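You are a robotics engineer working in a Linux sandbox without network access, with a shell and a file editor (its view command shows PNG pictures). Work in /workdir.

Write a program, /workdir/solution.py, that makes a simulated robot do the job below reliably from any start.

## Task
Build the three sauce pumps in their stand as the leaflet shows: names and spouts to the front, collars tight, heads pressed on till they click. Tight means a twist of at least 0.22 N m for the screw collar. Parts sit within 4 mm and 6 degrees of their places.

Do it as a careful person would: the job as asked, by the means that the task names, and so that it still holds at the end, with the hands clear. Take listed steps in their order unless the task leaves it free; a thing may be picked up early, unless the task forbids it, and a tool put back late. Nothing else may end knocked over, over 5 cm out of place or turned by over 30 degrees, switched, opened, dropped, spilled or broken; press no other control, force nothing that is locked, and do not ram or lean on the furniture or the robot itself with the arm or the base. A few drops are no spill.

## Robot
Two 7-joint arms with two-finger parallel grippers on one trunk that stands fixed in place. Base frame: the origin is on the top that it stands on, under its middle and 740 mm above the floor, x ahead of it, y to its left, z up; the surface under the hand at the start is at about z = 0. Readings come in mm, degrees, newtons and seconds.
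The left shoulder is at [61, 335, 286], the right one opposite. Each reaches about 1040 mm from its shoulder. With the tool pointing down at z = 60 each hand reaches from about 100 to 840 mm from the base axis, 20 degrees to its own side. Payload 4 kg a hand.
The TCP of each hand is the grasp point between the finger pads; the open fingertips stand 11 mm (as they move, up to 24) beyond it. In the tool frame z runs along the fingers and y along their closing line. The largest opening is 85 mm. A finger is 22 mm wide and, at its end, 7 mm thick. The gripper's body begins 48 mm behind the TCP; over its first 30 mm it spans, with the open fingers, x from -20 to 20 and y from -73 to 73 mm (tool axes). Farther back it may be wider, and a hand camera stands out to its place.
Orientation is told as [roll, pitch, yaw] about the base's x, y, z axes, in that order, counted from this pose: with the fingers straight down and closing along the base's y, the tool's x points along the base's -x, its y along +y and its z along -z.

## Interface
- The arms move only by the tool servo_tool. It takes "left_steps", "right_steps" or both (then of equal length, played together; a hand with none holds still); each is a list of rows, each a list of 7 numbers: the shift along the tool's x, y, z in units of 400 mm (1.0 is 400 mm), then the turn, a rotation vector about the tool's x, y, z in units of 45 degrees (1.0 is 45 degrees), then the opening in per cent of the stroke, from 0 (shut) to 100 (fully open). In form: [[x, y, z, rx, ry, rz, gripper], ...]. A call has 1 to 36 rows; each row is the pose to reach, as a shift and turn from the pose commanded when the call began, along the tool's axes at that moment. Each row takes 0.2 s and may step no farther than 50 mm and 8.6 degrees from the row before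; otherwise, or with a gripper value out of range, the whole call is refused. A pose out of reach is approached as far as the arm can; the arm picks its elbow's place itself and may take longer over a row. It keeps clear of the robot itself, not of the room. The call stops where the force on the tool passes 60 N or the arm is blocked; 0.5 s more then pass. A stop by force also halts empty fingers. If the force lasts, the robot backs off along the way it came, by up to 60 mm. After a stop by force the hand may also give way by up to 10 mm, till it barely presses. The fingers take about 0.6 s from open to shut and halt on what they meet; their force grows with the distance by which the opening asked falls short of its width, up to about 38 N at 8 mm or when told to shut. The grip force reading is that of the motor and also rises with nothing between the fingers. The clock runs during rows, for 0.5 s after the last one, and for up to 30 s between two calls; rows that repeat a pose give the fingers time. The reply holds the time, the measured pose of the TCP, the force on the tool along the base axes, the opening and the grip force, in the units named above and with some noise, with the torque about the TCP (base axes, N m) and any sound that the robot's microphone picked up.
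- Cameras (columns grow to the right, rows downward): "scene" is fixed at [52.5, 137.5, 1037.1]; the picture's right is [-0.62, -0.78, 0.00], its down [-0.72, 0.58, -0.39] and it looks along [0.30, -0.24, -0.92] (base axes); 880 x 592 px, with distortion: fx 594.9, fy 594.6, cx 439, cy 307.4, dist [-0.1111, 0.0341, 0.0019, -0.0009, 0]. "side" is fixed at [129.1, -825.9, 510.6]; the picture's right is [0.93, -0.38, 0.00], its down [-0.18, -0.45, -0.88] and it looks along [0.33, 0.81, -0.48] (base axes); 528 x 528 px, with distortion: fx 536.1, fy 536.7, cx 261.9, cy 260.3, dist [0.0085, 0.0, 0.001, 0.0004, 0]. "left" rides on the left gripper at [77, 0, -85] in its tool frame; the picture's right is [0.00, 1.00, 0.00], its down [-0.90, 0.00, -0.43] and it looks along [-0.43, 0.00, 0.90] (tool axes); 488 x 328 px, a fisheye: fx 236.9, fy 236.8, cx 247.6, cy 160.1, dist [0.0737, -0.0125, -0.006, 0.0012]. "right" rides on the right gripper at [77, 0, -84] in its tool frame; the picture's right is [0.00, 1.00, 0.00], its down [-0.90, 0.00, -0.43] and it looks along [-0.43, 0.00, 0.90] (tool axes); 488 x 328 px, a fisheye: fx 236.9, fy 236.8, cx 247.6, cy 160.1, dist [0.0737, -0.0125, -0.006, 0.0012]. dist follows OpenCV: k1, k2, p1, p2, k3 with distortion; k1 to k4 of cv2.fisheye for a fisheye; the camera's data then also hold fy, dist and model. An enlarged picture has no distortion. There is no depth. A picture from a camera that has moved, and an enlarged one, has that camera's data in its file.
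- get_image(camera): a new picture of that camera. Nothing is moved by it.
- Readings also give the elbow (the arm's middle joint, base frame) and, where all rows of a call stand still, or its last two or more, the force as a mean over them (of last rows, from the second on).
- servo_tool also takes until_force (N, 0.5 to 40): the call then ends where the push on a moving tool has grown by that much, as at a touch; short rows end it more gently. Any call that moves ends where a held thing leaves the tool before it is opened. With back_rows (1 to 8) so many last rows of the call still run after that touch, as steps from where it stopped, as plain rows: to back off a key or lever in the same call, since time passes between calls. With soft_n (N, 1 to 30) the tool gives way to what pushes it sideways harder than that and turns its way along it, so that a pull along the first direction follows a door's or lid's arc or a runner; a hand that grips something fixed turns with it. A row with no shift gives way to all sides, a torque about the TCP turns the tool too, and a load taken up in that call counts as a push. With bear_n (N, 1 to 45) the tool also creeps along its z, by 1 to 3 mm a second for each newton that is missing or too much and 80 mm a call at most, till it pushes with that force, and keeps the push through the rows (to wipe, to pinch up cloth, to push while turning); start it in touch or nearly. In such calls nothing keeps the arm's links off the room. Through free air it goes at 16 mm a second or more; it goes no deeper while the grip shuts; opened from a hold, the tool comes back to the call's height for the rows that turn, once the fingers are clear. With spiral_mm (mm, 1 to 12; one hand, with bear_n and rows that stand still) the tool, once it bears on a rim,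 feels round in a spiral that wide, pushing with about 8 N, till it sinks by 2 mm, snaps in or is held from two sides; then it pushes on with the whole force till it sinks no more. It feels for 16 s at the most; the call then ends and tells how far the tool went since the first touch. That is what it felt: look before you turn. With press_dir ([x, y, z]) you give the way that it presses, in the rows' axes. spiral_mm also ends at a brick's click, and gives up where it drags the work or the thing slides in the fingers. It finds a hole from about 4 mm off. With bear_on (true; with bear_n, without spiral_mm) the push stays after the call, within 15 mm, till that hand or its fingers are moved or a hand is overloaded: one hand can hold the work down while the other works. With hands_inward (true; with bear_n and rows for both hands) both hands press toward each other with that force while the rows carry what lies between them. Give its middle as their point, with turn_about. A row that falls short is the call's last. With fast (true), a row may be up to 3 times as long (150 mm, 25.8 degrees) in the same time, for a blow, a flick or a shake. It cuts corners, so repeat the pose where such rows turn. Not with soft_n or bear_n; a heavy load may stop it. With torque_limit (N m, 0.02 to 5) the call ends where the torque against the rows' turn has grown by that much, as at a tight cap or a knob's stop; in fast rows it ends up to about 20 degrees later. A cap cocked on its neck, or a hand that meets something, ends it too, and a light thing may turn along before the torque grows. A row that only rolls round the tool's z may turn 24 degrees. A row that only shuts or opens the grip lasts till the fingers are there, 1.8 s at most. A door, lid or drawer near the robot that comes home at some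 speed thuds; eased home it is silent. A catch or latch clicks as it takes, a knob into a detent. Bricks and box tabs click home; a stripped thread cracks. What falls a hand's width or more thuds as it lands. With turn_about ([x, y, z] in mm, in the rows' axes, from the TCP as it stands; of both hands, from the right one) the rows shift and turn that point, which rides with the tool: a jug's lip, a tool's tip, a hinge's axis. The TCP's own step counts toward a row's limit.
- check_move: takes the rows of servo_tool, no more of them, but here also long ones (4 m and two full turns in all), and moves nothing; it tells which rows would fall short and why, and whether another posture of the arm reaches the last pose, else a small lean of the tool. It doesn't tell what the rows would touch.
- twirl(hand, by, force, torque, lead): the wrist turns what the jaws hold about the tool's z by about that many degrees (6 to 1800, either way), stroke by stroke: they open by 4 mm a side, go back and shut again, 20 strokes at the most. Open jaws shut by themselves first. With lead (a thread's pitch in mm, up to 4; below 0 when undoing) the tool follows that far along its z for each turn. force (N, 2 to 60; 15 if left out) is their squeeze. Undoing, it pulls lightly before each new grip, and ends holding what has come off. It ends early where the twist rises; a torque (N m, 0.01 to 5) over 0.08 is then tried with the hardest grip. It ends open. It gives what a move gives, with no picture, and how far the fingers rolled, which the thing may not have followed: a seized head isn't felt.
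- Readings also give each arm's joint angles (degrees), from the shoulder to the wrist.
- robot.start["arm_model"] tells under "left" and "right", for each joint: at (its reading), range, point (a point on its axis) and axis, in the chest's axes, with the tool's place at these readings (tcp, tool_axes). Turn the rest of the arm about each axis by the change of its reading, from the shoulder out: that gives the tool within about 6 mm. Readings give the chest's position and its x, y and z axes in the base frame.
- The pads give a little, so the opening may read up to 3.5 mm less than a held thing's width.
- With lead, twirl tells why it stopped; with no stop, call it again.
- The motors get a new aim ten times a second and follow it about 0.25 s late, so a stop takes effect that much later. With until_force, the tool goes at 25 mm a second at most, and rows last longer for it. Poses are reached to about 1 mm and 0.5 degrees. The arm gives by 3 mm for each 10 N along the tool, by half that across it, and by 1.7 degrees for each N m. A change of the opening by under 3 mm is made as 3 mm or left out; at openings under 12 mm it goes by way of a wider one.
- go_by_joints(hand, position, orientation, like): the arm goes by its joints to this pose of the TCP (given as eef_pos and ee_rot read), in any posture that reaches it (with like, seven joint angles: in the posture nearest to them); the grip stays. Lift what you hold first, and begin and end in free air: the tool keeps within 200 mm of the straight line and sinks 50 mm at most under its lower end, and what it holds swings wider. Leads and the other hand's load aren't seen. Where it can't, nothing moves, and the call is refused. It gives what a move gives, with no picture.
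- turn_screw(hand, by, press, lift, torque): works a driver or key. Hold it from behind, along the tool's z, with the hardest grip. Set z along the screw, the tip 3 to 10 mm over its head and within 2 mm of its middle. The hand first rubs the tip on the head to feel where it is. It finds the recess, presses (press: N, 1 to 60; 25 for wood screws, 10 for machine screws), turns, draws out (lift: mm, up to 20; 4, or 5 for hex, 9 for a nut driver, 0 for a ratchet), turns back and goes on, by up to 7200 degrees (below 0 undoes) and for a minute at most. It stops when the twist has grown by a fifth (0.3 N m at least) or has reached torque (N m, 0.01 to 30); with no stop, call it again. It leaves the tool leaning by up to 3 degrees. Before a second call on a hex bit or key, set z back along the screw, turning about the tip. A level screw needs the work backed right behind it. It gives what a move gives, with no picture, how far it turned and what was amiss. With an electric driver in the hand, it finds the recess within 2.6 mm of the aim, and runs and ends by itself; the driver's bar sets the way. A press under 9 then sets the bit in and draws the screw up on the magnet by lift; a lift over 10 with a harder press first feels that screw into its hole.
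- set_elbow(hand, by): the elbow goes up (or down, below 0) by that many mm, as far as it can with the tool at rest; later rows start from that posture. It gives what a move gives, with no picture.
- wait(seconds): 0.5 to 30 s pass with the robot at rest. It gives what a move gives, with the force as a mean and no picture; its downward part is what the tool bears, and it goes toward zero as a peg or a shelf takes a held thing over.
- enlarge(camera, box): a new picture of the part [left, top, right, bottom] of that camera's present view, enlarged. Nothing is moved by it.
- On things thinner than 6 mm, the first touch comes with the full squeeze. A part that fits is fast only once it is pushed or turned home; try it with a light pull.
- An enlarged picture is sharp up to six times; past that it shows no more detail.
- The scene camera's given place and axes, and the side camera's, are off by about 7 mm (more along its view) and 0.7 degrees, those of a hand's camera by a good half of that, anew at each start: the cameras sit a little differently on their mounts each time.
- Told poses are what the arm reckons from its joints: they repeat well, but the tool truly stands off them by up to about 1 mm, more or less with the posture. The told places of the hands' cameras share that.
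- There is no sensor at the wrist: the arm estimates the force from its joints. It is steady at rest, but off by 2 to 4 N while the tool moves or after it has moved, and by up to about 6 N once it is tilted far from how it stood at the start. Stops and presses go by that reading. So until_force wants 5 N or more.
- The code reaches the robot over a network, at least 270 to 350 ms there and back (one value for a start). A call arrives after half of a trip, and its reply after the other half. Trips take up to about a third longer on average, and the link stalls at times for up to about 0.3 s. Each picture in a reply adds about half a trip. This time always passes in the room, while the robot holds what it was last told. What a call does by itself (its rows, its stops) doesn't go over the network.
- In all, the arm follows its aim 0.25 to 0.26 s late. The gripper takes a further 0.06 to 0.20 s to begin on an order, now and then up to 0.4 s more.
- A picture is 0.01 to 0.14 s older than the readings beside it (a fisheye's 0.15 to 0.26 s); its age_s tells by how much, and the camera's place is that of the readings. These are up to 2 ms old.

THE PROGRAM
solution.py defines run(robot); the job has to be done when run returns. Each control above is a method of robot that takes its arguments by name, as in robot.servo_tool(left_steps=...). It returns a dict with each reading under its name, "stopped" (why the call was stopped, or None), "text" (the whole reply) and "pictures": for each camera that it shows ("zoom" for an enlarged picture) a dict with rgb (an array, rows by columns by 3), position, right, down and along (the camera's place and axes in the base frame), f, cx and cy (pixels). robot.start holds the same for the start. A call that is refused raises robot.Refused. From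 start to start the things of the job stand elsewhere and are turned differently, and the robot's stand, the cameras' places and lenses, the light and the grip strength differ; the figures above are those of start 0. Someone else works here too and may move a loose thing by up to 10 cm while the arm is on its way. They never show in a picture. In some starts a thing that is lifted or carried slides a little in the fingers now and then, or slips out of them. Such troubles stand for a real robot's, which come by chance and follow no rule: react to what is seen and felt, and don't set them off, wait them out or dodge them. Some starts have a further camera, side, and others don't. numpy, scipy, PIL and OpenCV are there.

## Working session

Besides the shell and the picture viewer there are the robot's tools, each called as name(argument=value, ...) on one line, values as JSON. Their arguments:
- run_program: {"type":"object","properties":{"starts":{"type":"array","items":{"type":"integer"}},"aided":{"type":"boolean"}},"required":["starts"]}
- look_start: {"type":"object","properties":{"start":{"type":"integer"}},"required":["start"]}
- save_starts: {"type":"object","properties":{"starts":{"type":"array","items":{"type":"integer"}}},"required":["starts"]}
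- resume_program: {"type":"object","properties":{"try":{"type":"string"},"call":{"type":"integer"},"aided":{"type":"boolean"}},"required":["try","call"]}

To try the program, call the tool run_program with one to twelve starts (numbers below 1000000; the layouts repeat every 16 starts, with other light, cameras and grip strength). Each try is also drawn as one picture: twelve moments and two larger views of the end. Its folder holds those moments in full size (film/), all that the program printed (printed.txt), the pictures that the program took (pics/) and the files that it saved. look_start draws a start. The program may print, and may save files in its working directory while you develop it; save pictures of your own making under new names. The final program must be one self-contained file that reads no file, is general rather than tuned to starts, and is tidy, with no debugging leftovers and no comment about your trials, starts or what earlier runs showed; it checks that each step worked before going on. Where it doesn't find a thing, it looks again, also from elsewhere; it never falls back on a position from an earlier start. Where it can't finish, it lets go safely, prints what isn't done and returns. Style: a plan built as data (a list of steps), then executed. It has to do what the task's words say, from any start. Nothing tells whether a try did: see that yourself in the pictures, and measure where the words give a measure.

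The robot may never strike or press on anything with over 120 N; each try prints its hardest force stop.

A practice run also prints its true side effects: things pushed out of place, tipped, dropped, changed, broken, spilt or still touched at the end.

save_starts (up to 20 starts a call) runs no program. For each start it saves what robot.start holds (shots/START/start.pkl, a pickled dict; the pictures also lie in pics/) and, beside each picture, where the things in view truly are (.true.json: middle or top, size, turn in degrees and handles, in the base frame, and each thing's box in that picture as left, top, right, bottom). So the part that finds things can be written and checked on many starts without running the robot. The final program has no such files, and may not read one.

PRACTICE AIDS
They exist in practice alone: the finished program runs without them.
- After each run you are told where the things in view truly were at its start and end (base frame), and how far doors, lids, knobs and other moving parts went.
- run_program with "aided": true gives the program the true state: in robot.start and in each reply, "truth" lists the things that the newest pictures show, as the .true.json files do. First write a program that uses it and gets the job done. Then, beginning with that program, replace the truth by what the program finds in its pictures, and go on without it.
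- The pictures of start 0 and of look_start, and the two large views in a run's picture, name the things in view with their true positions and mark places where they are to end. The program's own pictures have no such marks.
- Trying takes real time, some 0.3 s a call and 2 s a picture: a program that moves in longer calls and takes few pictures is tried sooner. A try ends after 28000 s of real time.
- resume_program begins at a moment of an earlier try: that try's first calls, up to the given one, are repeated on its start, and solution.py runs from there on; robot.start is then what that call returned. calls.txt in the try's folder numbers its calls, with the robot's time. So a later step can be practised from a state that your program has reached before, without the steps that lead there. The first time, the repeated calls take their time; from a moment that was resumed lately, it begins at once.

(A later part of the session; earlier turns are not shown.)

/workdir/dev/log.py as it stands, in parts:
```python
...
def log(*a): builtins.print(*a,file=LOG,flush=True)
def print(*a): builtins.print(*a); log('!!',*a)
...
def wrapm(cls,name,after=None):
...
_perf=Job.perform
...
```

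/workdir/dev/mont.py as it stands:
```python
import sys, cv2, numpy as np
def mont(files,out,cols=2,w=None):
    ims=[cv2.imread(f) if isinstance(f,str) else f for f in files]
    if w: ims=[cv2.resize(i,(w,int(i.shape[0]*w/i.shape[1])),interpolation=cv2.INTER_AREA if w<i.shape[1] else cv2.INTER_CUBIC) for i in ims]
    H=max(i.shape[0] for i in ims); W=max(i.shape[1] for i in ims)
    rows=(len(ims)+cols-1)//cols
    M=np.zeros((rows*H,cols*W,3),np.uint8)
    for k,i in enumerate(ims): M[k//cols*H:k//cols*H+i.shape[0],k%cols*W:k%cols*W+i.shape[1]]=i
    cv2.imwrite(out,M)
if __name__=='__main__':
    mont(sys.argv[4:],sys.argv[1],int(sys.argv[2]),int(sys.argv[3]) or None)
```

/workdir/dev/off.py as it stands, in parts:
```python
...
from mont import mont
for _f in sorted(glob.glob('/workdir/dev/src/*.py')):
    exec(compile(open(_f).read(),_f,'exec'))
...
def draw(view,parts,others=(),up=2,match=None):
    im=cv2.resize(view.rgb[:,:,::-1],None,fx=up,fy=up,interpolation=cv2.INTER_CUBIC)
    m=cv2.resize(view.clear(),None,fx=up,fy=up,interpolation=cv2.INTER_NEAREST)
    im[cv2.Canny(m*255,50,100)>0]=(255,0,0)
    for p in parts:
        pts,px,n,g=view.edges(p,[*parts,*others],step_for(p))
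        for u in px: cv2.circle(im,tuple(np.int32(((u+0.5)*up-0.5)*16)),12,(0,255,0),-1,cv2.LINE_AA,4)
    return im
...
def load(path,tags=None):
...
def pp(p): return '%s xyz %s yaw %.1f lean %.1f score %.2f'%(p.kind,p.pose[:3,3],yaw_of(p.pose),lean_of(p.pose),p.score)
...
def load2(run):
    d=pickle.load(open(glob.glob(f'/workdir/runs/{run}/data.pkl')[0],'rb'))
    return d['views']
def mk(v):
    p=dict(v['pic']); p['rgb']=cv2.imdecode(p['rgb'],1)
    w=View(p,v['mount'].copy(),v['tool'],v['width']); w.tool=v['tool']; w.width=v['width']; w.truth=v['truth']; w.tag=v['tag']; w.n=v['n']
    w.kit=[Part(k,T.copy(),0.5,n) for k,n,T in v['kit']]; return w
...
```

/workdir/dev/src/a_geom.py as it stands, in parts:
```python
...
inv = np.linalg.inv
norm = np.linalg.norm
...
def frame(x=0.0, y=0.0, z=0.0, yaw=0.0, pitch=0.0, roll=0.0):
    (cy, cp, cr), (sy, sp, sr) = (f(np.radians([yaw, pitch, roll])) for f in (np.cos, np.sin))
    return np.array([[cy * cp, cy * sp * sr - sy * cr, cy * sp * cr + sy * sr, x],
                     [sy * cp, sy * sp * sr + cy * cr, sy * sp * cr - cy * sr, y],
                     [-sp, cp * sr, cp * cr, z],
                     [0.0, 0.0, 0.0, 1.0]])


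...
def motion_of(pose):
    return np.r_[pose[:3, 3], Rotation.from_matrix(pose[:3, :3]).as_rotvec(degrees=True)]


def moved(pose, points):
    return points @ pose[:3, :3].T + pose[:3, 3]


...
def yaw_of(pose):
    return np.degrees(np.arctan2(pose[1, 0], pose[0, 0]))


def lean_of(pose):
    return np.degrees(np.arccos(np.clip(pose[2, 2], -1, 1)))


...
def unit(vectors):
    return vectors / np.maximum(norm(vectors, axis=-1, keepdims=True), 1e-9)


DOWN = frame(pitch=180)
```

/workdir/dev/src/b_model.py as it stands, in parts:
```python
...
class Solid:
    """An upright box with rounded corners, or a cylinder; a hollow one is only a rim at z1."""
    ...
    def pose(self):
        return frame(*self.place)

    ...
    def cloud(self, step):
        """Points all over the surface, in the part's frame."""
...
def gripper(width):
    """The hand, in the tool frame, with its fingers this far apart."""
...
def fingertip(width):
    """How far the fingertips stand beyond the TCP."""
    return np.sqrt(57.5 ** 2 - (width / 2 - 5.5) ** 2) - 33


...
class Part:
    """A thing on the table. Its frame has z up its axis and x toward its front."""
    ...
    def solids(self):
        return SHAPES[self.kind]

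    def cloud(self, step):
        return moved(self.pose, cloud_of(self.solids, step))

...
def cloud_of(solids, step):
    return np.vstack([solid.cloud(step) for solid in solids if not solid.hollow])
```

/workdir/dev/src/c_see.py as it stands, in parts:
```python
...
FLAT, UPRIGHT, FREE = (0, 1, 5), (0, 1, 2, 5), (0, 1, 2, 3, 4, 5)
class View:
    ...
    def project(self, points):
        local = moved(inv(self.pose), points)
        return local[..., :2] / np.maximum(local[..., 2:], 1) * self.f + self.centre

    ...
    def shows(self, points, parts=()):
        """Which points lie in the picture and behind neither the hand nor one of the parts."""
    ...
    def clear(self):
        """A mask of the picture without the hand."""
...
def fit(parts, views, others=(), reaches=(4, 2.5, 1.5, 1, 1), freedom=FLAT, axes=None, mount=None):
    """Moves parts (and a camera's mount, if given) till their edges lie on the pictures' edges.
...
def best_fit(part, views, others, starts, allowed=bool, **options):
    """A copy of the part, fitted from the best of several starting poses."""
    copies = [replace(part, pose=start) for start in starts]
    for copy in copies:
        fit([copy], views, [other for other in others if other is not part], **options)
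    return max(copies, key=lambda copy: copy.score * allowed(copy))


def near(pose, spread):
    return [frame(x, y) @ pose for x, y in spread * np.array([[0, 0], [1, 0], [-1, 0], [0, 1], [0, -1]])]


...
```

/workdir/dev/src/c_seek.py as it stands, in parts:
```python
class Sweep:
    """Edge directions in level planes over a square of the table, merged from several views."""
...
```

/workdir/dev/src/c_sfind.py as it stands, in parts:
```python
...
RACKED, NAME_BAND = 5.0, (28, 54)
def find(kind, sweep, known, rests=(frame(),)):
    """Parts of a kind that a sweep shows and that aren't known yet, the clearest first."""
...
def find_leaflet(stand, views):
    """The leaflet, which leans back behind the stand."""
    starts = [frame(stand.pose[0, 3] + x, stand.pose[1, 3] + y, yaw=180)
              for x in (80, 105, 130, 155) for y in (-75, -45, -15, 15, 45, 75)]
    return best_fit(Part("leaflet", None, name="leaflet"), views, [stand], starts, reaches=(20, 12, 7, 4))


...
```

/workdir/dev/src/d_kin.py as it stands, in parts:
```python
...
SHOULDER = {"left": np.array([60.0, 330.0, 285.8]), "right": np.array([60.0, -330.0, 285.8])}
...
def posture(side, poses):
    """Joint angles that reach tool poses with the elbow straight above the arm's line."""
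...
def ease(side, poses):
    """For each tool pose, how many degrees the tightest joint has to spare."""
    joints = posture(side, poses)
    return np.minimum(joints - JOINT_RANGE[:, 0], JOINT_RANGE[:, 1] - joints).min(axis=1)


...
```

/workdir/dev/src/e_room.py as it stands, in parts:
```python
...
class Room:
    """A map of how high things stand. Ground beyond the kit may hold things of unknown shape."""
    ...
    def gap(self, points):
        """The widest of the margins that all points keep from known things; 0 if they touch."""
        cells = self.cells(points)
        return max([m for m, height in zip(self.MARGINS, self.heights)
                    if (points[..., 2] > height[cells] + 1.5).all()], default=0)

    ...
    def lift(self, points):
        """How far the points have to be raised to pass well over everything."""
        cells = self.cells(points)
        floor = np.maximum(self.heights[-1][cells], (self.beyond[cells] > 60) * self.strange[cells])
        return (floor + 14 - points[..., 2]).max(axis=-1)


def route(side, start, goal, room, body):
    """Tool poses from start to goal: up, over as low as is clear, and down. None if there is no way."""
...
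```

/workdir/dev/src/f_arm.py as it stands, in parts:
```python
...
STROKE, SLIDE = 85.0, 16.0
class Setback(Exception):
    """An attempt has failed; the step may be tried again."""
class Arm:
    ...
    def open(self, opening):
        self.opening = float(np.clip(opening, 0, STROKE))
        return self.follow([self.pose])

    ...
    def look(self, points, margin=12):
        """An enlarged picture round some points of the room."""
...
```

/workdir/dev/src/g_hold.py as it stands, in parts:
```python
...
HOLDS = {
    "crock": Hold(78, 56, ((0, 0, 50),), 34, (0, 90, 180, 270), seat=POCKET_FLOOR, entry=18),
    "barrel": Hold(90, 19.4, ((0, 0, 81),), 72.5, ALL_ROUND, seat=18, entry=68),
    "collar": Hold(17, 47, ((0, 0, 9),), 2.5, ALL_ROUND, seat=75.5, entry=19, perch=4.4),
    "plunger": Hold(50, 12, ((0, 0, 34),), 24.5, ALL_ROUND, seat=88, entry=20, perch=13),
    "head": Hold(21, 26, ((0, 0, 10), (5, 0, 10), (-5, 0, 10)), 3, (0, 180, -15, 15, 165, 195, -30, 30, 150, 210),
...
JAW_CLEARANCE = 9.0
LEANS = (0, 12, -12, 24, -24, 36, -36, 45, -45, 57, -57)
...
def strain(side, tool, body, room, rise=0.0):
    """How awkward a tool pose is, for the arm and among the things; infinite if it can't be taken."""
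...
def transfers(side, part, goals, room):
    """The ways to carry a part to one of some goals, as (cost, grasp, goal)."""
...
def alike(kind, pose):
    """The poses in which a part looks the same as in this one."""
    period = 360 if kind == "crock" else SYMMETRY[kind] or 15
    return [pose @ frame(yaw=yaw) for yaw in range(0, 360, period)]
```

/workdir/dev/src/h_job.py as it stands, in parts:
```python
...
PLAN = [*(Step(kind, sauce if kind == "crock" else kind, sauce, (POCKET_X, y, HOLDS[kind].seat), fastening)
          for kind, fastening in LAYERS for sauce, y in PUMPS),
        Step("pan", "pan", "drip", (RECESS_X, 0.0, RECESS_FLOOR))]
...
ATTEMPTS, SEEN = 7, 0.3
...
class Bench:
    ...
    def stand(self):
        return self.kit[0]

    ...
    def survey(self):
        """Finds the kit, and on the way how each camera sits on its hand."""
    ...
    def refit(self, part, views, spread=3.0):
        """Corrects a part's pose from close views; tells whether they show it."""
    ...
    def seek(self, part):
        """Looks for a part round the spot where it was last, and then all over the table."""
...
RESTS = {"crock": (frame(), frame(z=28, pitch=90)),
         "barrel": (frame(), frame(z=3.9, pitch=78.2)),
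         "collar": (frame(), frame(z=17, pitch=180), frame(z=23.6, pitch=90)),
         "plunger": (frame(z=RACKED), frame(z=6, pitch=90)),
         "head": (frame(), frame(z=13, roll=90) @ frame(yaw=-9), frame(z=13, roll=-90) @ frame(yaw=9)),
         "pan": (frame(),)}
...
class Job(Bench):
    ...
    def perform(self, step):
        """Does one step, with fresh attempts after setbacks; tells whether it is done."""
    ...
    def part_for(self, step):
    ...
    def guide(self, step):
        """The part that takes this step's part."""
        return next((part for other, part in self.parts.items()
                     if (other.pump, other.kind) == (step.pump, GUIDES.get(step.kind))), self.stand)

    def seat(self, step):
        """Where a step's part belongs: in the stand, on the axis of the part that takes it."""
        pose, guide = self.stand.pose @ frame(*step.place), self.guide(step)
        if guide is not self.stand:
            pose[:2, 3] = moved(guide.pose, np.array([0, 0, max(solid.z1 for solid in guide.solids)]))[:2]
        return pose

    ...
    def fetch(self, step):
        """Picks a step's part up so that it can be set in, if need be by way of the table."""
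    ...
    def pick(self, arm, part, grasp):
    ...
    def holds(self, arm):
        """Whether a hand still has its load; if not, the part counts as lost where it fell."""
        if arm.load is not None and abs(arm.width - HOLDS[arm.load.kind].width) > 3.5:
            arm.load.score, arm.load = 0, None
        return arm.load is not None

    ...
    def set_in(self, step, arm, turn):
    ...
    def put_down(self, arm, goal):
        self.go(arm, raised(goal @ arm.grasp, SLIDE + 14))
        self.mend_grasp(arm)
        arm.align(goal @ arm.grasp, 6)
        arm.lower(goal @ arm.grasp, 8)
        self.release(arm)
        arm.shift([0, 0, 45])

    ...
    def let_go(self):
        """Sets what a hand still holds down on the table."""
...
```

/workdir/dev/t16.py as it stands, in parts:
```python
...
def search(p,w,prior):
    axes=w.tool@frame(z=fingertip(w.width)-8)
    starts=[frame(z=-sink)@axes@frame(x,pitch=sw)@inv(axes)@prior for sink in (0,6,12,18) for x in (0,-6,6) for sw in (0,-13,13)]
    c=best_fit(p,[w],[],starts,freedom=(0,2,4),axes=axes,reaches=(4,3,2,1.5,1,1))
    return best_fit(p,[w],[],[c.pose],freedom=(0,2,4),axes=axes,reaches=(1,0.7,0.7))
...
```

```bash
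cd /workdir && cat > dev/ed.py <<'E'
class Ed:
    def __init__(s,name): s.p='/workdir/dev/'+(name if name.startswith('log') else 'src/'+name)+'.py'; s.s=open(s.p).read()
    def __enter__(s): return s
    def __exit__(s,t,*a):
        if t is None: open(s.p,'w').write(s.s)
    def sub(s,a,b):
        assert a in s.s,a
        s.s=s.s.replace(a,b)
    def cut(s,a,b,new):
        i=s.s.index(a); j=s.s.index(b,i) if b else len(s.s); s.s=s.s[:i]+new+s.s[j:]
E
python3 - <<'E'
import sys; sys.path.insert(0,'dev')
from ed import Ed
with Ed('e_room') as e:
    e.sub("def __init__(self, parts, without=()):","def __init__(self, parts, worktop):")
    e.sub("for p in parts if p not in without)]","for p in parts)]")
    e.sub("            kit = np.vstack([part.cloud(100) for part in parts])\n","            kit = np.vstack([worktop, *(part.cloud(100) for part in parts)])\n")
    e.sub('''    def cells(self''','''    def space(self, spots):
        """How far spots on the table are from the nearest thing, and from unknown ground."""
        bare = np.uint8((self.heights[0] == 0) & (self.beyond < 40))
        return cv2.distanceTransform(bare, cv2.DIST_L2, 3)[self.cells(spots)] * self.CELL

    def cells(self''')
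    e.sub("def route(side, start, goal, room, body):","def route(side, start, goal, room, body, extra, lowest):")
    e.sub("        need = poses[:, 2, 3] + room.lift(np.array([moved(pose, body) for pose in poses]))\n",
          "        lifts = room.lift(np.array([moved(pose, body) for pose in poses]))\n        need = np.maximum(poses[:, 2, 3] + lifts + extra, lowest)\n")
with Ed('f_arm') as e:
    e.cut("        far = norm(","        if poses is None",'''        far, laden = norm((goal - self.pose)[:2, 3]) > 100, self.load is not None
        poses = route(self.side, self.pose, goal, room, self.body, SLIDE * (far and laden), CRUISE * (far and not laden))
''')
    e.sub("STROKE, SLIDE = 85.0, 16.0","STROKE, SLIDE, CRUISE = 85.0, 16.0, 130.0")
with Ed('g_hold') as e:
    e.sub("((0, 0, 81),)","((0, 0, 84),)"); e.sub("((0, 0, 34),)","((0, 0, 36),)")
    e.cut("LEANS =","def strain",'''LEANS = (0, *(sign * lean for lean in (12, 24, 36, 45, 57, 78, 90, 123, 135) for sign in (1, -1)))


def grasps_of(part):
    """Tool poses in the part's frame, each as deep as the part and the table allow, with a cost."""
    hold = HOLDS[part.kind]
    for point, turn, lean in itertools.product(hold.points, hold.turns, LEANS):
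        centred = frame(*point, yaw=turn, pitch=lean) @ DOWN
        tool = part.pose @ centred
        floors = [(tool, 2.2), (centred, hold.lowest)][:1 + (abs(lean) <= 90)]
        depth = min((pose[2, 3] - floor - 11 * abs(pose[2, 0])) / max(-pose[2, 2], 0.1) for pose, floor in floors)
        if depth > -6 and tool[2, 2] < -0.5 and abs(tool[2, 1]) < 0.25:
            yield (centred @ frame(z=min(depth, 16) - fingertip(hold.width)),
                   (180 - lean_of(tool)) / 2 + 60 * abs(tool[2, 1]) + 2 * min(norm(point[:2]), 5))


''')
    e.cut("def transfers","def alike",'''def transfers(side, part, goals, room):
    """The ways to carry a part to one of some goals, as (cost, grasp, goal)."""
    hold, known = HOLDS[part.kind], {}
    hands = [np.vstack([cloud_of(gripper(round(hold.width + extra)), 10) for extra in (0, 2 * clearance)])
             for clearance in (JAW_CLEARANCE, 4)]
    for grasp, cost in grasps_of(part):
        cost += strain(side, part.pose @ grasp, hands[0], room, 70)
        for goal in goals if cost < np.inf else ():
            tool = goal @ grasp
            key = (np.round(tool, 1) + 0).tobytes()
            if key not in known and tool[2, 2] < -0.5:
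                known[key] = (strain(side, tool, hands[1], room, hold.entry + 40)
                              + abs(posture(side, tool)[0, 6]) / 60)
            if known.get(key, np.inf) < np.inf:
                yield cost + known[key], grasp, goal


''')
with Ed('h_job') as e:
    e.sub("        self.kit = []\n","        self.kit, self.worktop = [], np.empty((0, 3))\n")
    e.sub("        return Room(self.kit, [*without, *(arm.load for arm in self.arms)])",
          "        away = [*without, *(arm.load for arm in self.arms)]\n        return Room([part for part in self.kit if part not in away], self.worktop)")
    e.sub("            fit(self.kit[:1] + self.kit[2:], views, self.kit[1:2], (2, 1.5, 1))\n",
          "            fit(self.kit[:1] + self.kit[2:], views, self.kit[1:2], (2, 1.5, 1))\n        self.worktop = np.vstack([part.cloud(100) for part in self.kit])\n")
    e.sub('''        if part.kind == "crock" and part not in self.named:
''','''        if part.kind == "crock" and part not in self.named:
            self.stand_up(part)
''')
    e.cut("    def best_transfer","    def pick(",'''    def ways(self, part, goals):
        """The ways to carry a part to one of some goals, the best first."""
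        room, ways = self.room(part), []
        for arm in self.arms:
            idle = norm((arm.pose - self.stand.pose)[:2, 3]) / 100
            for cost, grasp, goal in transfers(arm.side, part, goals, room):
                again = sum(other is arm and np.trace((part.pose @ grasp)[:3, :3].T @ tool[:3, :3]) > 2.6
                            for other, tool in self.tried)
                ways.append(Way(cost + idle + 25 * again, arm, grasp, goal))
        return sorted(ways, key=lambda way: way.cost)

    def free_places(self, part, rests):
        """Poses for a part on open table, within easy reach of an arm."""
        room, places = self.room(part), []
        spots = np.array(list(itertools.product(range(180, 520, 20), range(-760, 400, 20))), float)
        reach = np.array([np.abs(norm(spots - SHOULDER[arm.side][:2], axis=1) - 420) for arm in self.arms])
        merit = (np.minimum(room.space(spots), 130) - 0.25 * reach.min(0)
                 - 0.05 * norm(spots - part.pose[:2, 3], axis=1))
        for _ in range(3):
            spot = spots[np.argmax(merit)]
            merit[norm(spots - spot, axis=1) < 80] = -np.inf
            for rest, yaw in itertools.product(rests, range(0, 360, 30)):
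                middle = replace(part, pose=rest).cloud(100).mean(0)
                place = frame(*spot, yaw=yaw) @ frame(*-middle[:2]) @ rest
                if room.gap(replace(part, pose=place).cloud(8) * [1, 1, 0] + [0, 0, 2]) >= 8:
                    places.append(place)
        return places

    def carry(self, part, way):
        self.pick(way.arm, part, way.grasp)
        self.put_down(way.arm, way.goal)

    def make_room(self):
        """Moves the parts that the growing pumps would hem in to open table, while that is easy."""
        poses, costs = {part: part.pose for part in self.kit}, {}
        easiest = lambda part: self.ways(part, self.free_places(part, [frame()]))[:1]
        for step in PLAN:
            part = self.part_for(step)
            if part.score and norm((part.pose - self.stand.pose)[:2, 3]) < 260:
                costs[part] = min((way.cost for way in easiest(part)), default=np.inf)
            part.pose = self.seat(step)
        for part in self.kit:
            part.pose = poses.get(part, self.stand.pose)
        for part, later in costs.items():
            for way in easiest(part):
                if way.cost + 12 < later:
                    self.persist(f"moving a {part.kind} aside", self.move_aside, part)

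    def move_aside(self, part):
        self.let_go()
        if part.score == 0:
            self.seek(part)
        for way in self.ways(part, self.free_places(part, [frame()]))[:1]:
            self.carry(part, way)

    def stand_up(self, part):
        """Sets a part that has fallen over on its foot again."""
        if lean_of(part.pose) > 15:
            upright = lambda part: self.free_places(part, [frame()])
            self.carry(part, self.handy_way(part, upright))

    def handy_way(self, part, goals_of):
        """The best way to one of a part's goals; if there is none, it is laid down anew so that there is."""
        for _ in range(3):
            for way in self.ways(part, goals_of(part)):
                return way
            ways = self.ways(part, self.free_places(part, RESTS[part.kind]))
            if not ways:
                break
            distinct = {id(way.goal): way for way in reversed(ways)}.values()
            self.carry(part, min(distinct, key=lambda way: way.cost + self.outlook(part, way.goal, goals_of)))
        raise Setback("no hand can take it as it lies")

    def outlook(self, part, pose, goals_of):
        """The cost of carrying a part to one of its goals from another pose."""
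        here, part.pose = part.pose, pose
        ways = self.ways(part, goals_of(part))
        part.pose = here
        return ways[0].cost if ways else 1000 + 5 * lean_of(pose)

''')
    e.sub("            self.set_in(step, *self.fetch(step))\n",'''            way = self.handy_way(part, lambda part: alike(part.kind, self.seat(step)))
            self.pick(way.arm, part, way.grasp)
            self.set_in(step, way.arm, inv(self.seat(step)) @ way.goal)
''')
    e.cut("    def perform","    def attempt",'''    def persist(self, title, action, *arguments):
        """Does something, with fresh attempts after setbacks; tells whether it is done."""
        self.tried = []
        for _ in range(ATTEMPTS):
            try:
                action(*arguments)
                return True
            except Setback as setback:
                print(f"{title}: {setback}")
        return False

''')
    e.sub("        job.survey()\n        while todo and job.perform(todo[0]):","        job.survey()\n        job.make_room()\n        while todo and job.persist(todo[0], job.attempt, todo[0]):")
    e.cut("            if self.holds(arm):\n                room","    # Making fast",'''            if self.holds(arm):
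                room, hand = self.room(), cloud_of(gripper(round(arm.width + 8)), 10)
                self.put_down(arm, min(self.free_places(arm.load, RESTS[arm.load.kind]), key=lambda goal: (
                    strain(arm.side, goal @ arm.grasp, hand, room) + lean_of(goal)
                    + norm(motion_of(inv(arm.pose) @ goal @ arm.grasp)) / 20)))

''')
    e.sub('''class Job(Bench):''','''@dataclass(frozen=True, eq=False)
class Way:
    """A way to carry a part: with which arm, gripped how, and to which pose."""
    cost: float
    arm: Arm
    grasp: np.ndarray
    goal: np.ndarray


class Job(Bench):''')
    e.sub('''            if not self.refit(guide, [arm.look(guide.cloud(100))], 2):
''','''            if not self.refit(guide, [arm.look(guide.cloud(100))], 2):
                self.stand.score = 0
''')
    e.sub('''        self.let_go()
        if part.score == 0:
            self.seek(part)
            self.named''','''        self.let_go()
        if self.stand.score == 0:
            self.seek_stand()
        if part.score == 0:
            self.seek(part)
            self.named''')
    e.sub('''    def overview(''','''    def seek_stand(self):
        """Finds the stand anew, and with it what has been built in it."""
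        views = self.overview(self.stand.pose[:2, 3])
        built = [part for part in self.kit[1:] if part.kind in HOLDS and part.pose[2, 3] > 6
                 and norm((part.pose - self.stand.pose)[:2, 3]) < 110]
        starts = [self.stand, *Sweep(views, self.stand.pose[:2, 3], 280, 3).search("stand", frame(), 6)]
        found = best_fit(self.stand, views, [], [start.pose for start in starts], reaches=(6, 4, 2, 1.5, 1))
        for part in [*built, self.stand]:
            part.pose = found.pose @ inv(self.stand.pose) @ part.pose
        self.stand.score = found.score

    def overview(''')
    e.sub('"plunger": (frame(z=RACKED), frame(z=6, pitch=90)),','"plunger": (frame(), frame(z=6, pitch=90)),')
    e.sub("for found in find(part.kind, sweep, known, RESTS[part.kind]):","for found in find(part.kind, sweep, known, RESTS[part.kind] + (frame(z=RACKED),) * (part.kind == \"plunger\")):")
with Ed('log') as e:
    e.cut("wrapm(Job,'best_transfer'","wrapm(Job,'check'","wrapm(Job,'handy_way',lambda s,r,p,g:log('  way',r.arm.side,'cost %.0f lean %.0f turn %.0f'%(r.cost,180-lean_of(r.grasp),yaw_of(r.grasp@DOWN))))\n")
    e.cut("_perf=","_run=",'''_perf=Job.persist
def perf(s,title,*a):
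    log('==== STEP',title,'real %.0f'%(time.time()-T0)); return _perf(s,title,*a)
Job.persist=perf
''')
E
cat > dev/t19.py <<'E'
exec(open('/workdir/dev/off.py').read())
class R: pass
def mkjob(kit):
    j=Job.__new__(Job); j.kit=kit; j.tried=[]; j.arms=[]; j.parts={}; j.worktop=np.vstack([p.cloud(100) for p in kit])
    for side in ('left','right'):
        a=R(); a.side=side; a.load=None; a.pose=kit[0].pose; j.arms.append(a)
    j.out=[]
    def carry(p,w): j.out.append('[%s %s%.0f->%d,%d/%.0f c%.0f]'%(p.kind,w.arm.side[0],180-lean_of(w.grasp),*w.goal[:2,3],lean_of(w.goal),w.cost)); p.pose=w.goal
    j.carry=carry; j.let_go=lambda:0
    return j
if __name__=='__main__':
  for run in sys.argv[1:]:
    kit=[Part(k,T,0.5,n) for k,n,T in pickle.load(open(f'v/kit{run}.pkl','rb'))]
    j=mkjob(kit); t0=time.time(); j.make_room(); j.out.append('%.0fs'%(time.time()-t0))
    for step in PLAN:
        p=j.part_for(step); seat=j.seat(step)
        if p.score:
          try:
            w=j.handy_way(p,lambda p:alike(p.kind,seat))
            j.out.append('%s:%s%.0f/%d'%(p.kind[:3],w.arm.side[0],180-lean_of(w.grasp),j.room(p).gap(moved(p.pose@w.grasp,cloud_of(gripper(round(HOLDS[p.kind].width+18)),10)))))
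          except Setback: j.out.append(p.kind[:3]+':NONE')
        p.pose=seat
    print(run,len(kit),' '.join(j.out),'%.0fs'%(time.time()-t0),flush=True)
E
(OMP_NUM_THREADS=1 python3 dev/t19.py 2 16 22 23 > v/o1.txt 2>&1 &  OMP_NUM_THREADS=1 python3 dev/t19.py 24 25 28 30 > v/o2.txt 2>&1; wait); cat v/o1.txt v/o2.txt
```

```text
2 20 38s cro:l12/14 cro:r0/14 cro:r0/14 bar:l0/14 bar:r0/14 bar:r0/14 col:r0/14 col:l0/14 col:r0/14 plu:r0/14 plu:r0/14 plu:l0/14 hea:l0/14 hea:l12/4 hea:NONE pan:r0/14 47s
16 20 37s cro:l0/14 cro:l0/14 cro:l0/14 bar:r0/14 bar:r0/14 bar:l12/14 col:r0/14 col:r0/14 col:r12/14 plu:l0/14 plu:l0/14 plu:l0/14 hea:l0/14 hea:l0/4 hea:r0/14 pan:l0/14 46s
22 20 31s cro:l0/14 cro:r12/14 cro:r12/14 bar:l0/14 bar:r12/8 bar:l12/8 col:r0/14 col:r0/14 col:r24/14 plu:r0/14 plu:l0/14 plu:r0/14 hea:l0/14 hea:l0/8 hea:l0/14 pan:r0/14 40s
23 20 21s cro:r0/14 cro:r24/14 cro:r0/14 bar:r36/14 bar:r0/14 bar:r0/14 col:l24/14 col:r12/14 col:r45/14 plu:r0/14 plu:r0/14 plu:r0/14 hea:r12/4 hea:r0/14 hea:r0/14 [pan r12->220,-620/0 c29] pan:r0/14 34s
24 20 15s cro:r0/14 cro:r0/14 bar:r0/14 bar:r0/14 bar:r12/14 col:r24/14 col:r12/14 plu:r0/8 plu:r0/14 plu:r0/14 hea:r0/4 hea:r12/8 [pan r24->240,-700/0 c36] pan:r0/14 28s
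25 20 12s cro:r12/14 cro:r0/14 cro:r0/14 bar:r0/14 bar:r12/14 bar:r0/14 col:r12/14 col:r36/14 col:r12/14 plu:r0/14 plu:r0/14 plu:r0/14 hea:r36/2 hea:r24/4 hea:r12/14 [pan r24->440,-160/0 c35] pan:r0/14 27s
28 20 22s cro:l0/14 cro:l0/14 cro:l0/14 bar:l0/14 bar:l24/14 bar:r0/14 col:r0/14 col:l12/14 col:r0/14 plu:r0/14 plu:r0/8 plu:r0/14 hea:r36/2 hea:r0/8 hea:l0/14 pan:l0/14 31s
30 20 21s cro:r0/14 cro:r24/14 cro:r0/14 bar:r0/14 bar:r0/14 bar:r0/14 col:r24/14 col:l45/14 col:r12/14 plu:r0/14 plu:r0/14 plu:r0/14 hea:r12/2 hea:r0/14 hea:r12/4 [pan r24->460,-220/0 c36] pan:r0/14 36s
```

```bash
cd /workdir && cat > dev/t21.py <<'E'
exec(open('/workdir/dev/t19.py').read().split("if __name__")[0])
al=load2('013_start2')
kit=[Part(k,T,0.5,n) for k,n,T in pickle.load(open(f'v/kit2.pkl','rb'))]
h=max([p for p in kit if p.kind=='head'],key=lambda p:p.pose[0,3])
best=[]
for i,v in enumerate(al):
    w=mk(v); px=w.project(h.pose[:3,3][None])[0]
    if w.shows(h.cloud(100),w.kit[:1]).mean()>0.9: best.append((w.f/norm(w.pose[:3,3]-h.pose[:3,3]),i))
ims=[]
for s,i in sorted(best)[::-1][:6]:
    w=mk(al[i]); ims.append(draw(w,[h,kit[1]],up=1))
mont(ims,'v/a.png',3)
j=mkjob(kit); room=j.room(h); hand=np.vstack([cloud_of(gripper(round(26 + e)), 10) for e in (0, 18)])
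for g,c in grasps_of(h):
    t=h.pose@g; e=max(ease(s,t)[0] for s in ('left','right'))
    if e>2 and 180-lean_of(g)<30 and inv(g)[0,3]!=0 and c>9:
        P=moved(t,hand); bad=P[P[:,2]<=room.heights[0][room.cells(P)]+1.5]
        if len(bad)<12: print('lean %.0f turn %.0f'%(180-lean_of(g),yaw_of(g@DOWN)),t[:3,3],'ease %.0f gap'%e,room.gap(P),len(bad),bad.mean(0) if len(bad) else '')
E
OMP_NUM_THREADS=1 python3 dev/t21.py | head -30
```

```text
lean 24 turn 0 [ 515.09 -205.39   29.41] ease 34 gap 0 7 [ 508.15 -248.69   29.24]
lean 24 turn 180 [ 515.09 -205.39   29.41] ease 34 gap 0 7 [ 508.15 -248.69   29.24]
lean 24 turn -15 [ 515.38 -203.16   29.41] ease 24 gap 0 4 [ 523.46 -215.65   23.3 ]
lean 24 turn 15 [ 515.38 -207.63   29.41] ease 38 gap 0 7 [ 518.08 -244.69   30.52]
lean 24 turn 165 [ 515.38 -203.16   29.41] ease 24 gap 0 4 [ 523.46 -215.65   23.3 ]
lean 24 turn -165 [ 515.38 -207.63   29.41] ease 38 gap 0 7 [ 518.08 -244.69   30.52]
lean 24 turn -30 [ 516.23 -201.07   29.41] ease 16 gap 0 6 [ 543.9  -188.33   13.84]
lean 24 turn 30 [ 516.25 -209.71   29.41] ease 24 gap 0 5 [ 543.16 -220.23   12.41]
lean 24 turn 150 [ 516.23 -201.07   29.41] ease 16 gap 0 6 [ 543.9  -188.33   13.84]
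lean 24 turn -150 [ 516.25 -209.71   29.41] ease 24 gap 0 5 [ 543.16 -220.23   12.41]
lean 12 turn 0 [ 514.74 -205.39   28.77] ease 37 gap 0 5 [ 506.96 -248.21   28.24]
lean 24 turn 0 [ 510.09 -205.4    29.41] ease 34 gap 0 6 [ 505.46 -247.08   27.13]
lean 0 turn 180 [ 518.73 -205.39   27.01] ease 18 gap 0 4 [ 512.55 -245.65   21.43]
lean 12 turn 180 [ 514.74 -205.39   28.77] ease 37 gap 0 5 [ 506.96 -248.21   28.24]
lean 24 turn 180 [ 510.09 -205.4    29.41] ease 34 gap 0 6 [ 505.46 -247.08   27.13]
lean 12 turn -15 [ 514.87 -204.36   28.77] ease 41 gap 0 3 [ 510.81 -246.4    27.42]
lean 24 turn -15 [ 510.38 -203.17   29.41] ease 24 gap 0 2 [ 505.42 -210.64   39.53]
lean 12 turn 15 [ 514.87 -206.43   28.77] ease 31 gap 0 2 [ 520.16 -242.29   13.47]
lean 24 turn 15 [ 510.38 -207.64   29.41] ease 39 gap 0 9 [ 505.05 -252.28   37.14]
lean 0 turn 165 [ 518.73 -205.39   27.01] ease 18 gap 0 6 [ 517.69 -227.01   22.93]
lean 12 turn 165 [ 522.58 -206.41   28.77] ease 8 gap 0 4 [ 517.65 -229.93   20.75]
lean 12 turn 165 [ 514.87 -204.36   28.77] ease 29 gap 0 3 [ 510.81 -246.4    27.42]
lean 24 turn 165 [ 510.38 -203.17   29.41] ease 24 gap 0 2 [ 505.42 -210.64   39.53]
lean 0 turn -165 [ 518.73 -205.39   27.01] ease 18 gap 0 4 [ 528.51 -234.6     8.93]
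lean 12 turn -165 [ 514.87 -206.43   28.77] ease 31 gap 0 2 [ 520.16 -242.29   13.47]
lean 24 turn -165 [ 510.38 -207.64   29.41] ease 39 gap 0 9 [ 505.05 -252.28   37.14]
lean 12 turn -30 [ 515.27 -203.4    28.77] ease 37 gap 0 6 [ 528.81 -207.72   18.7 ]
lean 24 turn -30 [ 511.23 -201.08   29.41] ease 15 gap 0 2 [ 531.16 -175.05   19.74]
lean 12 turn 30 [ 515.27 -207.39   28.77] ease 23 gap 0 4 [ 540.66 -220.99   10.47]
lean 24 turn 30 [ 511.25 -209.72   29.41] ease 25 gap 0 7 [ 510.15 -250.32   42.17]
```

View /workdir/v/a.png

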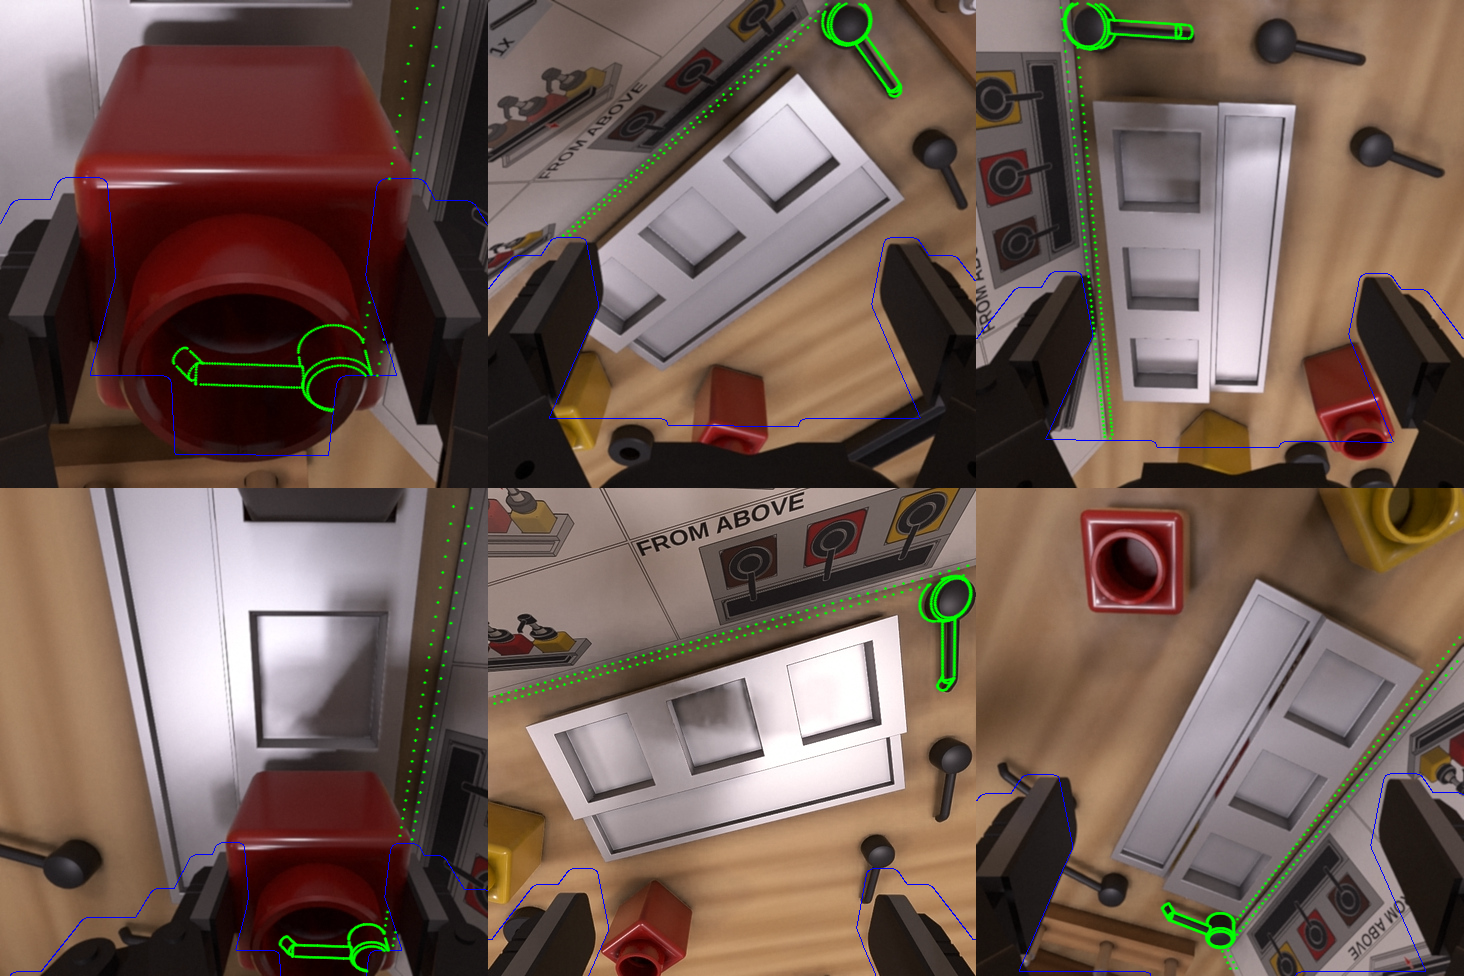

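```bash
cd /workdir && cat > dev/t22.py <<'E'
exec(open('/workdir/dev/off.py').read())
ims=[]
for run in ('013_start2','013_start7'):
    al=load2(run); n=[i for i,v in enumerate(al) if not v['tag'].startswith('survey')][0]
    vs=[mk(v) for v in al[:n]]; last=mk(al[n]); mt={v['side']:v['mount'] for v in al[n:]}
    for w,v in zip(vs,al): w.mount=mt.get(v['side'],al[n-1]['mount'])
    lf=last.kit[1]
    for dx in (-6,-3,0,3,6,9,12,15):
        q=best_fit(lf,vs,last.kit,[frame(dx)@lf.pose],reaches=(2,2,1.5,1.5)); print(run,dx,pp(q))
    q=best_fit(lf,vs,last.kit,[frame(dx,dy)@lf.pose for dx in (0,4,8,12) for dy in (-6,0,6)],reaches=(3,3,2,2,1.5,1.5,1),freedom=FREE); print(pp(q))
    T=q.pose@lf.solids[0].pose(); g=np.stack(np.meshgrid(np.arange(-230,230,0.65),np.arange(-170,170,0.65)),-1)
    P=moved(T,np.dstack([g[...,1],g[...,0],0*g[...,0]]))
    acc=0;ws=0
    for w in vs:
        m=w.shows(P.reshape(-1,3)[:30000]) if 0 else None
        px=np.float32(w.project(P)); im=cv2.remap(w.rgb,px,None,cv2.INTER_LINEAR); m=cv2.remap(w.clear(),px,None,cv2.INTER_NEAREST)*(moved(inv(w.pose),P)[...,2]>20)
        wt=m*(w.f/norm(P-w.pose[:3,3],axis=2)*np.clip(unit(w.pose[:3,3]-P)@T[:3,2],0,1))**3; acc=acc+im*wt[...,None]; ws=ws+wt
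    im=np.uint8(acc/(ws[...,None]+1e-9))[:,:,::-1].copy()
    for hx,hy,c in ((148.5,210,0),(125.5,202,12.95)):
        cv2.rectangle(im,(int((230-hy)/.65),int((170+c-hx)/.65)),(int((230+hy)/.65),int((170+c+hx)/.65)),(0,255,0),1)
    ims.append(im)
mont(ims,'v/a.png',2)
E
OMP_NUM_THREADS=1 python3 dev/t22.py
```

```text
013_start2 -6 leaflet xyz [529.14 -22.2    0.  ] yaw 179.8 lean 0.0 score 0.22
013_start2 -3 leaflet xyz [533.69 -21.41   0.  ] yaw 179.8 lean 0.0 score 0.30
013_start2 0 leaflet xyz [535.2 -21.2   0. ] yaw 180.0 lean 0.0 score 0.38
013_start2 3 leaflet xyz [540.43 -19.88   0.  ] yaw 179.8 lean 0.0 score 0.45
013_start2 6 leaflet xyz [542.03 -19.61   0.  ] yaw 180.0 lean 0.0 score 0.51
013_start2 9 leaflet xyz [543.94 -19.1    0.  ] yaw 179.8 lean 0.0 score 0.39
013_start2 12 leaflet xyz [548.12 -20.98   0.  ] yaw -180.0 lean 0.0 score 0.24
013_start2 15 leaflet xyz [550.34 -20.66   0.  ] yaw 180.0 lean 0.0 score 0.22
leaflet xyz [541.02 -20.6    4.67] yaw 180.0 lean 0.4 score 0.63
013_start7 -6 leaflet xyz [ 482.53 -396.18    0.  ] yaw -178.7 lean 0.0 score 0.19
013_start7 -3 leaflet xyz [ 485.47 -397.02    0.  ] yaw -178.6 lean 0.0 score 0.29
013_start7 0 leaflet xyz [ 486.7  -397.11    0.  ] yaw -178.6 lean 0.0 score 0.29
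013_start7 3 leaflet xyz [ 491.9  -398.07    0.  ] yaw -178.3 lean 0.0 score 0.39
013_start7 6 leaflet xyz [ 492.9  -398.16    0.  ] yaw -178.4 lean 0.0 score 0.39
013_start7 9 leaflet xyz [ 496.22 -396.51    0.  ] yaw -178.8 lean 0.0 score 0.21
013_start7 12 leaflet xyz [ 499.63 -396.38    0.  ] yaw -178.9 lean 0.0 score 0.16
013_start7 15 leaflet xyz [ 503.23 -395.94    0.  ] yaw -178.7 lean 0.0 score 0.21
leaflet xyz [ 492.18 -398.15    3.79] yaw -178.3 lean 0.4 score 0.48
```

View /workdir/v/a.png

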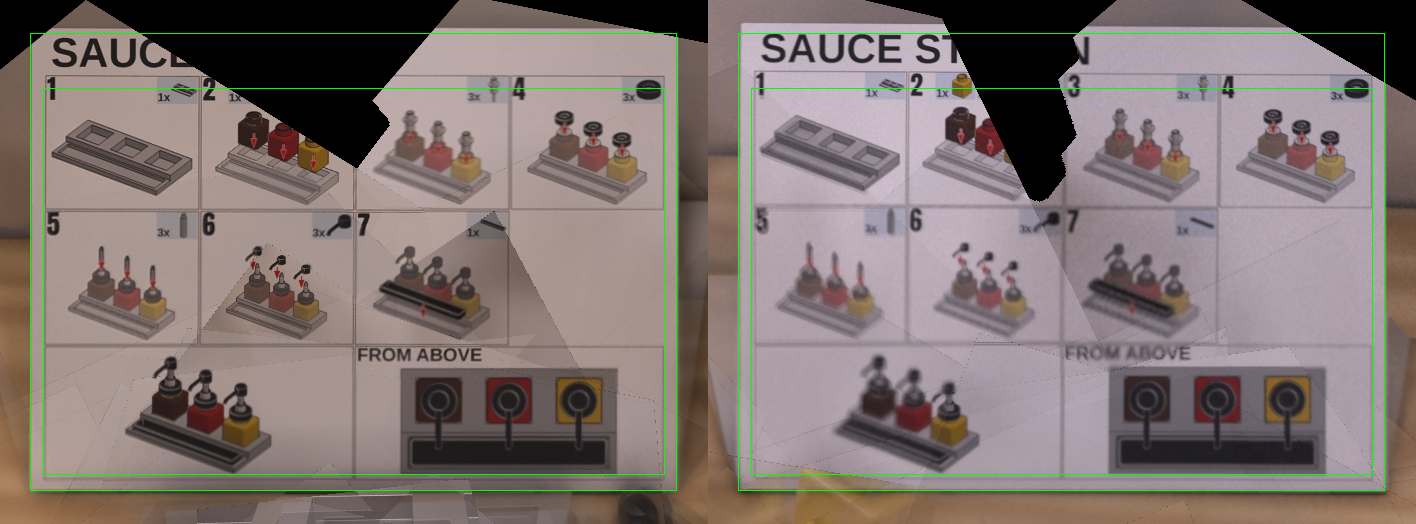

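```bash
cd /workdir && python3 - <<'E'
import sys; sys.path.insert(0,'dev')
from ed import Ed
with Ed('b_model') as e:
    e.cut('    "leaflet": (Solid','}\nSHAPES["full','''    "leaflet": (sheet(0, 300, 210), sheet(8, 270, 201.5, hollow=True), sheet(94, 182, 201.5, hollow=True),
                sheet(94, 270, 100.7, hollow=True)),
''')
    e.sub('''def gripper(width):''','''def sheet(low, high, half_width, **options):
    """A rectangle on the leaflet, measured up its slope."""
    x, _, z = moved(frame(z=4, pitch=60.5), np.array([-(low + high) / 2, 0, 0]))
    return Solid((high - low) / 2, half_width, -2, 0, place=(x, 0, z, 0, 60.5), **options)


def gripper(width):''')
with Ed('c_sfind') as e:
    e.sub('''    return best_fit(Part("leaflet", None, name="leaflet"), views, [stand], starts, reaches=(20, 12, 7, 4))
''','''    leaflet = best_fit(Part("leaflet", None, name="leaflet"), views, [stand], starts, reaches=(20, 12, 7, 4))
    return best_fit(leaflet, views, [stand], near(leaflet.pose, 5) + near(leaflet.pose, 10), reaches=(4, 3, 2, 2))
''')
with Ed('g_hold') as e:
    e.sub("JAW_CLEARANCE = 9.0\n","")
    e.cut("def transfers","def alike",'''def transfers(side, part, goals, room):
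    """The ways to carry a part to one of some goals, as (cost, opening, grasp, goal)."""
    hold, known = HOLDS[part.kind], {}
    wide, narrow = ((hold.width + extra, np.vstack([cloud_of(gripper(round(hold.width + e)), 10) for e in (0, extra)]))
                    for extra in (18, 9))
    for grasp, cost in grasps_of(part):
        taking, opening = min((strain(side, part.pose @ grasp, hand, room, 70) + 3 * rank, opening)
                              for rank, (opening, hand) in enumerate((wide, narrow)))
        for goal in goals if taking < np.inf else ():
            tool = goal @ grasp
            key = (np.round(tool, 1) + 0).tobytes()
            if key not in known and tool[2, 2] < -0.5:
                known[key] = (strain(side, tool, narrow[1], room, hold.entry + 40)
                              + abs(posture(side, tool)[0, 6]) / 60)
            if known.get(key, np.inf) < np.inf:
                yield cost + taking + known[key], opening, grasp, goal


''')
with Ed('h_job') as e:
    e.sub("for cost, grasp, goal in transfers(","for cost, opening, grasp, goal in transfers(")
    e.sub("25 * again, arm, grasp, goal))","25 * again, arm, opening, grasp, goal))")
    e.sub("    arm: Arm\n","    arm: Arm\n    opening: float\n")
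    e.sub("self.pick(way.arm, part, way.grasp)","self.pick(part, way)")
    e.sub('''    def pick(self, arm, part, grasp):
        hold, before = HOLDS[part.kind], part.pose
''','''    def pick(self, part, way):
        arm, grasp, hold, before = way.arm, way.grasp, HOLDS[part.kind], part.pose
''')
    e.sub("hold.width + 2 * JAW_CLEARANCE","way.opening")
    e.cut("    def make_room","    def move_aside",'''    def make_room(self):
        """Moves the heads that the growing pumps would hem in to open table, while that is easy."""
        poses, later = {part: part.pose for part in self.kit}, {}
        for step in PLAN:
            part = self.part_for(step)
            if step.kind == "head" and part.score:
                later[part] = self.outlook(part, part.pose, lambda part: alike("head", self.seat(step)))
            part.pose = self.seat(step)
        for part in self.kit:
            part.pose = poses.get(part, self.stand.pose)
        for part in later:
            if later[part] > 15 + self.outlook(part, part.pose, self.upright_places):
                self.persist("moving a head aside", self.move_aside, part)

    def upright_places(self, part):
        return self.free_places(part, [frame()])

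''')
    e.sub("self.ways(part, self.free_places(part, [frame()]))[:1]:","self.ways(part, self.upright_places(part))[:1]:")
    e.sub('''            upright = lambda part: self.free_places(part, [frame()])
            self.carry(part, self.handy_way(part, upright))''','''            self.carry(part, self.handy_way(part, self.upright_places))''')
E
cat > dev/t23.py <<'E'
exec(open('/workdir/dev/off.py').read())
for run in sys.argv[1:]:
    kit=[Part(k,T,0.5,n) for k,n,T in pickle.load(open(f'v/kit{run}.pkl','rb'))]
    if run=='2': vs=[mk(v) for v in load2('013_start2')[:52]]
    else:
        vs,mounts,tp=load(glob.glob(f'runs/01[12]_start{run}/data.pkl')[0])
        for side in mounts: fit([p for p in kit if p.kind in('stand','crock','pan')],[x for x in vs if x.side==side],reaches=(12,8,6,4,3,2,1.5,1),mount=mounts[side])
    old=kit[1]; kit[1]=find_leaflet(kit[0],vs); print(run,old.pose[:2,3],pp(kit[1]),flush=True)
    pickle.dump([(p.kind,p.name,p.pose) for p in kit],open(f'v/kit{run}.pkl','wb'))
E
sed -i "s/HOLDS\[p.kind\].width+18/w.opening/; s/'%s:%s%.0f\/%d'%(p.kind\[:3\],/'%s%.0f:%s%.0f\/%d'%(p.kind[:3],w.cost,/" dev/t19.py
(export OMP_NUM_THREADS=1; (python3 dev/t23.py 2 16 22 23;  python3 dev/t19.py 2 16 22 23) > v/o1.txt 2>&1 & (python3 dev/t23.py 24 25 28 30; python3 dev/t19.py 24 25 28 30) > v/o2.txt 2>&1; wait); cat v/o1.txt v/o2.txt | sed 's/cro[^h]*\(hea[0-9:]\)/... \1/'
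```

```text
2 [535.73 -20.88] leaflet xyz [541.5  -20.39   0.  ] yaw 179.6 lean 0.0 score 0.39
16 [551.93 -12.56] leaflet xyz [546.54 -13.54   0.  ] yaw -179.4 lean 0.0 score 0.53
22 [546.52 -19.89] leaflet xyz [541.56 -20.63   0.  ] yaw -179.6 lean 0.0 score 0.52
23 [ 502.49 -393.23] leaflet xyz [ 493.08 -403.67    0.  ] yaw -179.2 lean 0.0 score 0.30
2 20 [head l0->325,5/0 c37] 19s ... hea12:l0/14 hea22:l0/4 hea18:r0/14 pan38:r0/14 31s
16 20 21s ... hea16:l0/14 hea22:l0/8 hea17:r0/14 pan41:l0/14 33s
22 20 22s ... hea16:l0/14 hea19:l0/8 hea12:l0/14 pan39:r0/14 34s
23 20 11s ... hea24:r0/4 hea12:r0/14 hea15:r0/14 [pan r12->220,-620/0 c29] pan48:r0/14 26s
24 [ 541.56 -515.78] leaflet xyz [ 541.89 -521.63    0.  ] yaw -179.9 lean 0.0 score 0.45
25 [ 535.75 -475.76] leaflet xyz [ 538.56 -472.4     0.  ] yaw 179.2 lean 0.0 score 0.42
28 [ 555.91 -133.15] leaflet xyz [ 540.44 -120.5     0.  ] yaw 179.6 lean 0.0 score 0.51
30 [ 544.38 -527.93] leaflet xyz [ 543.55 -520.24    0.  ] yaw -179.2 lean 0.0 score 0.47
24 20 7s ... hea30:r12/4 hea32:r12/4 [pan r24->240,-700/0 c36] pan30:r0/14 23s
25 20 6s ... hea89:r36/1 hea47:r36/4 hea19:r0/14 [pan r24->440,-180/0 c34] pan41:r0/14 24s
28 20 9s ... hea39:r24/4 hea27:l24/14 hea17:l0/14 pan37:l0/14 20s
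30 20 9s ... hea88:r45/1 hea13:r0/14 hea26:r12/8 [pan r24->220,-700/0 c37] pan41:r0/14 26s
```

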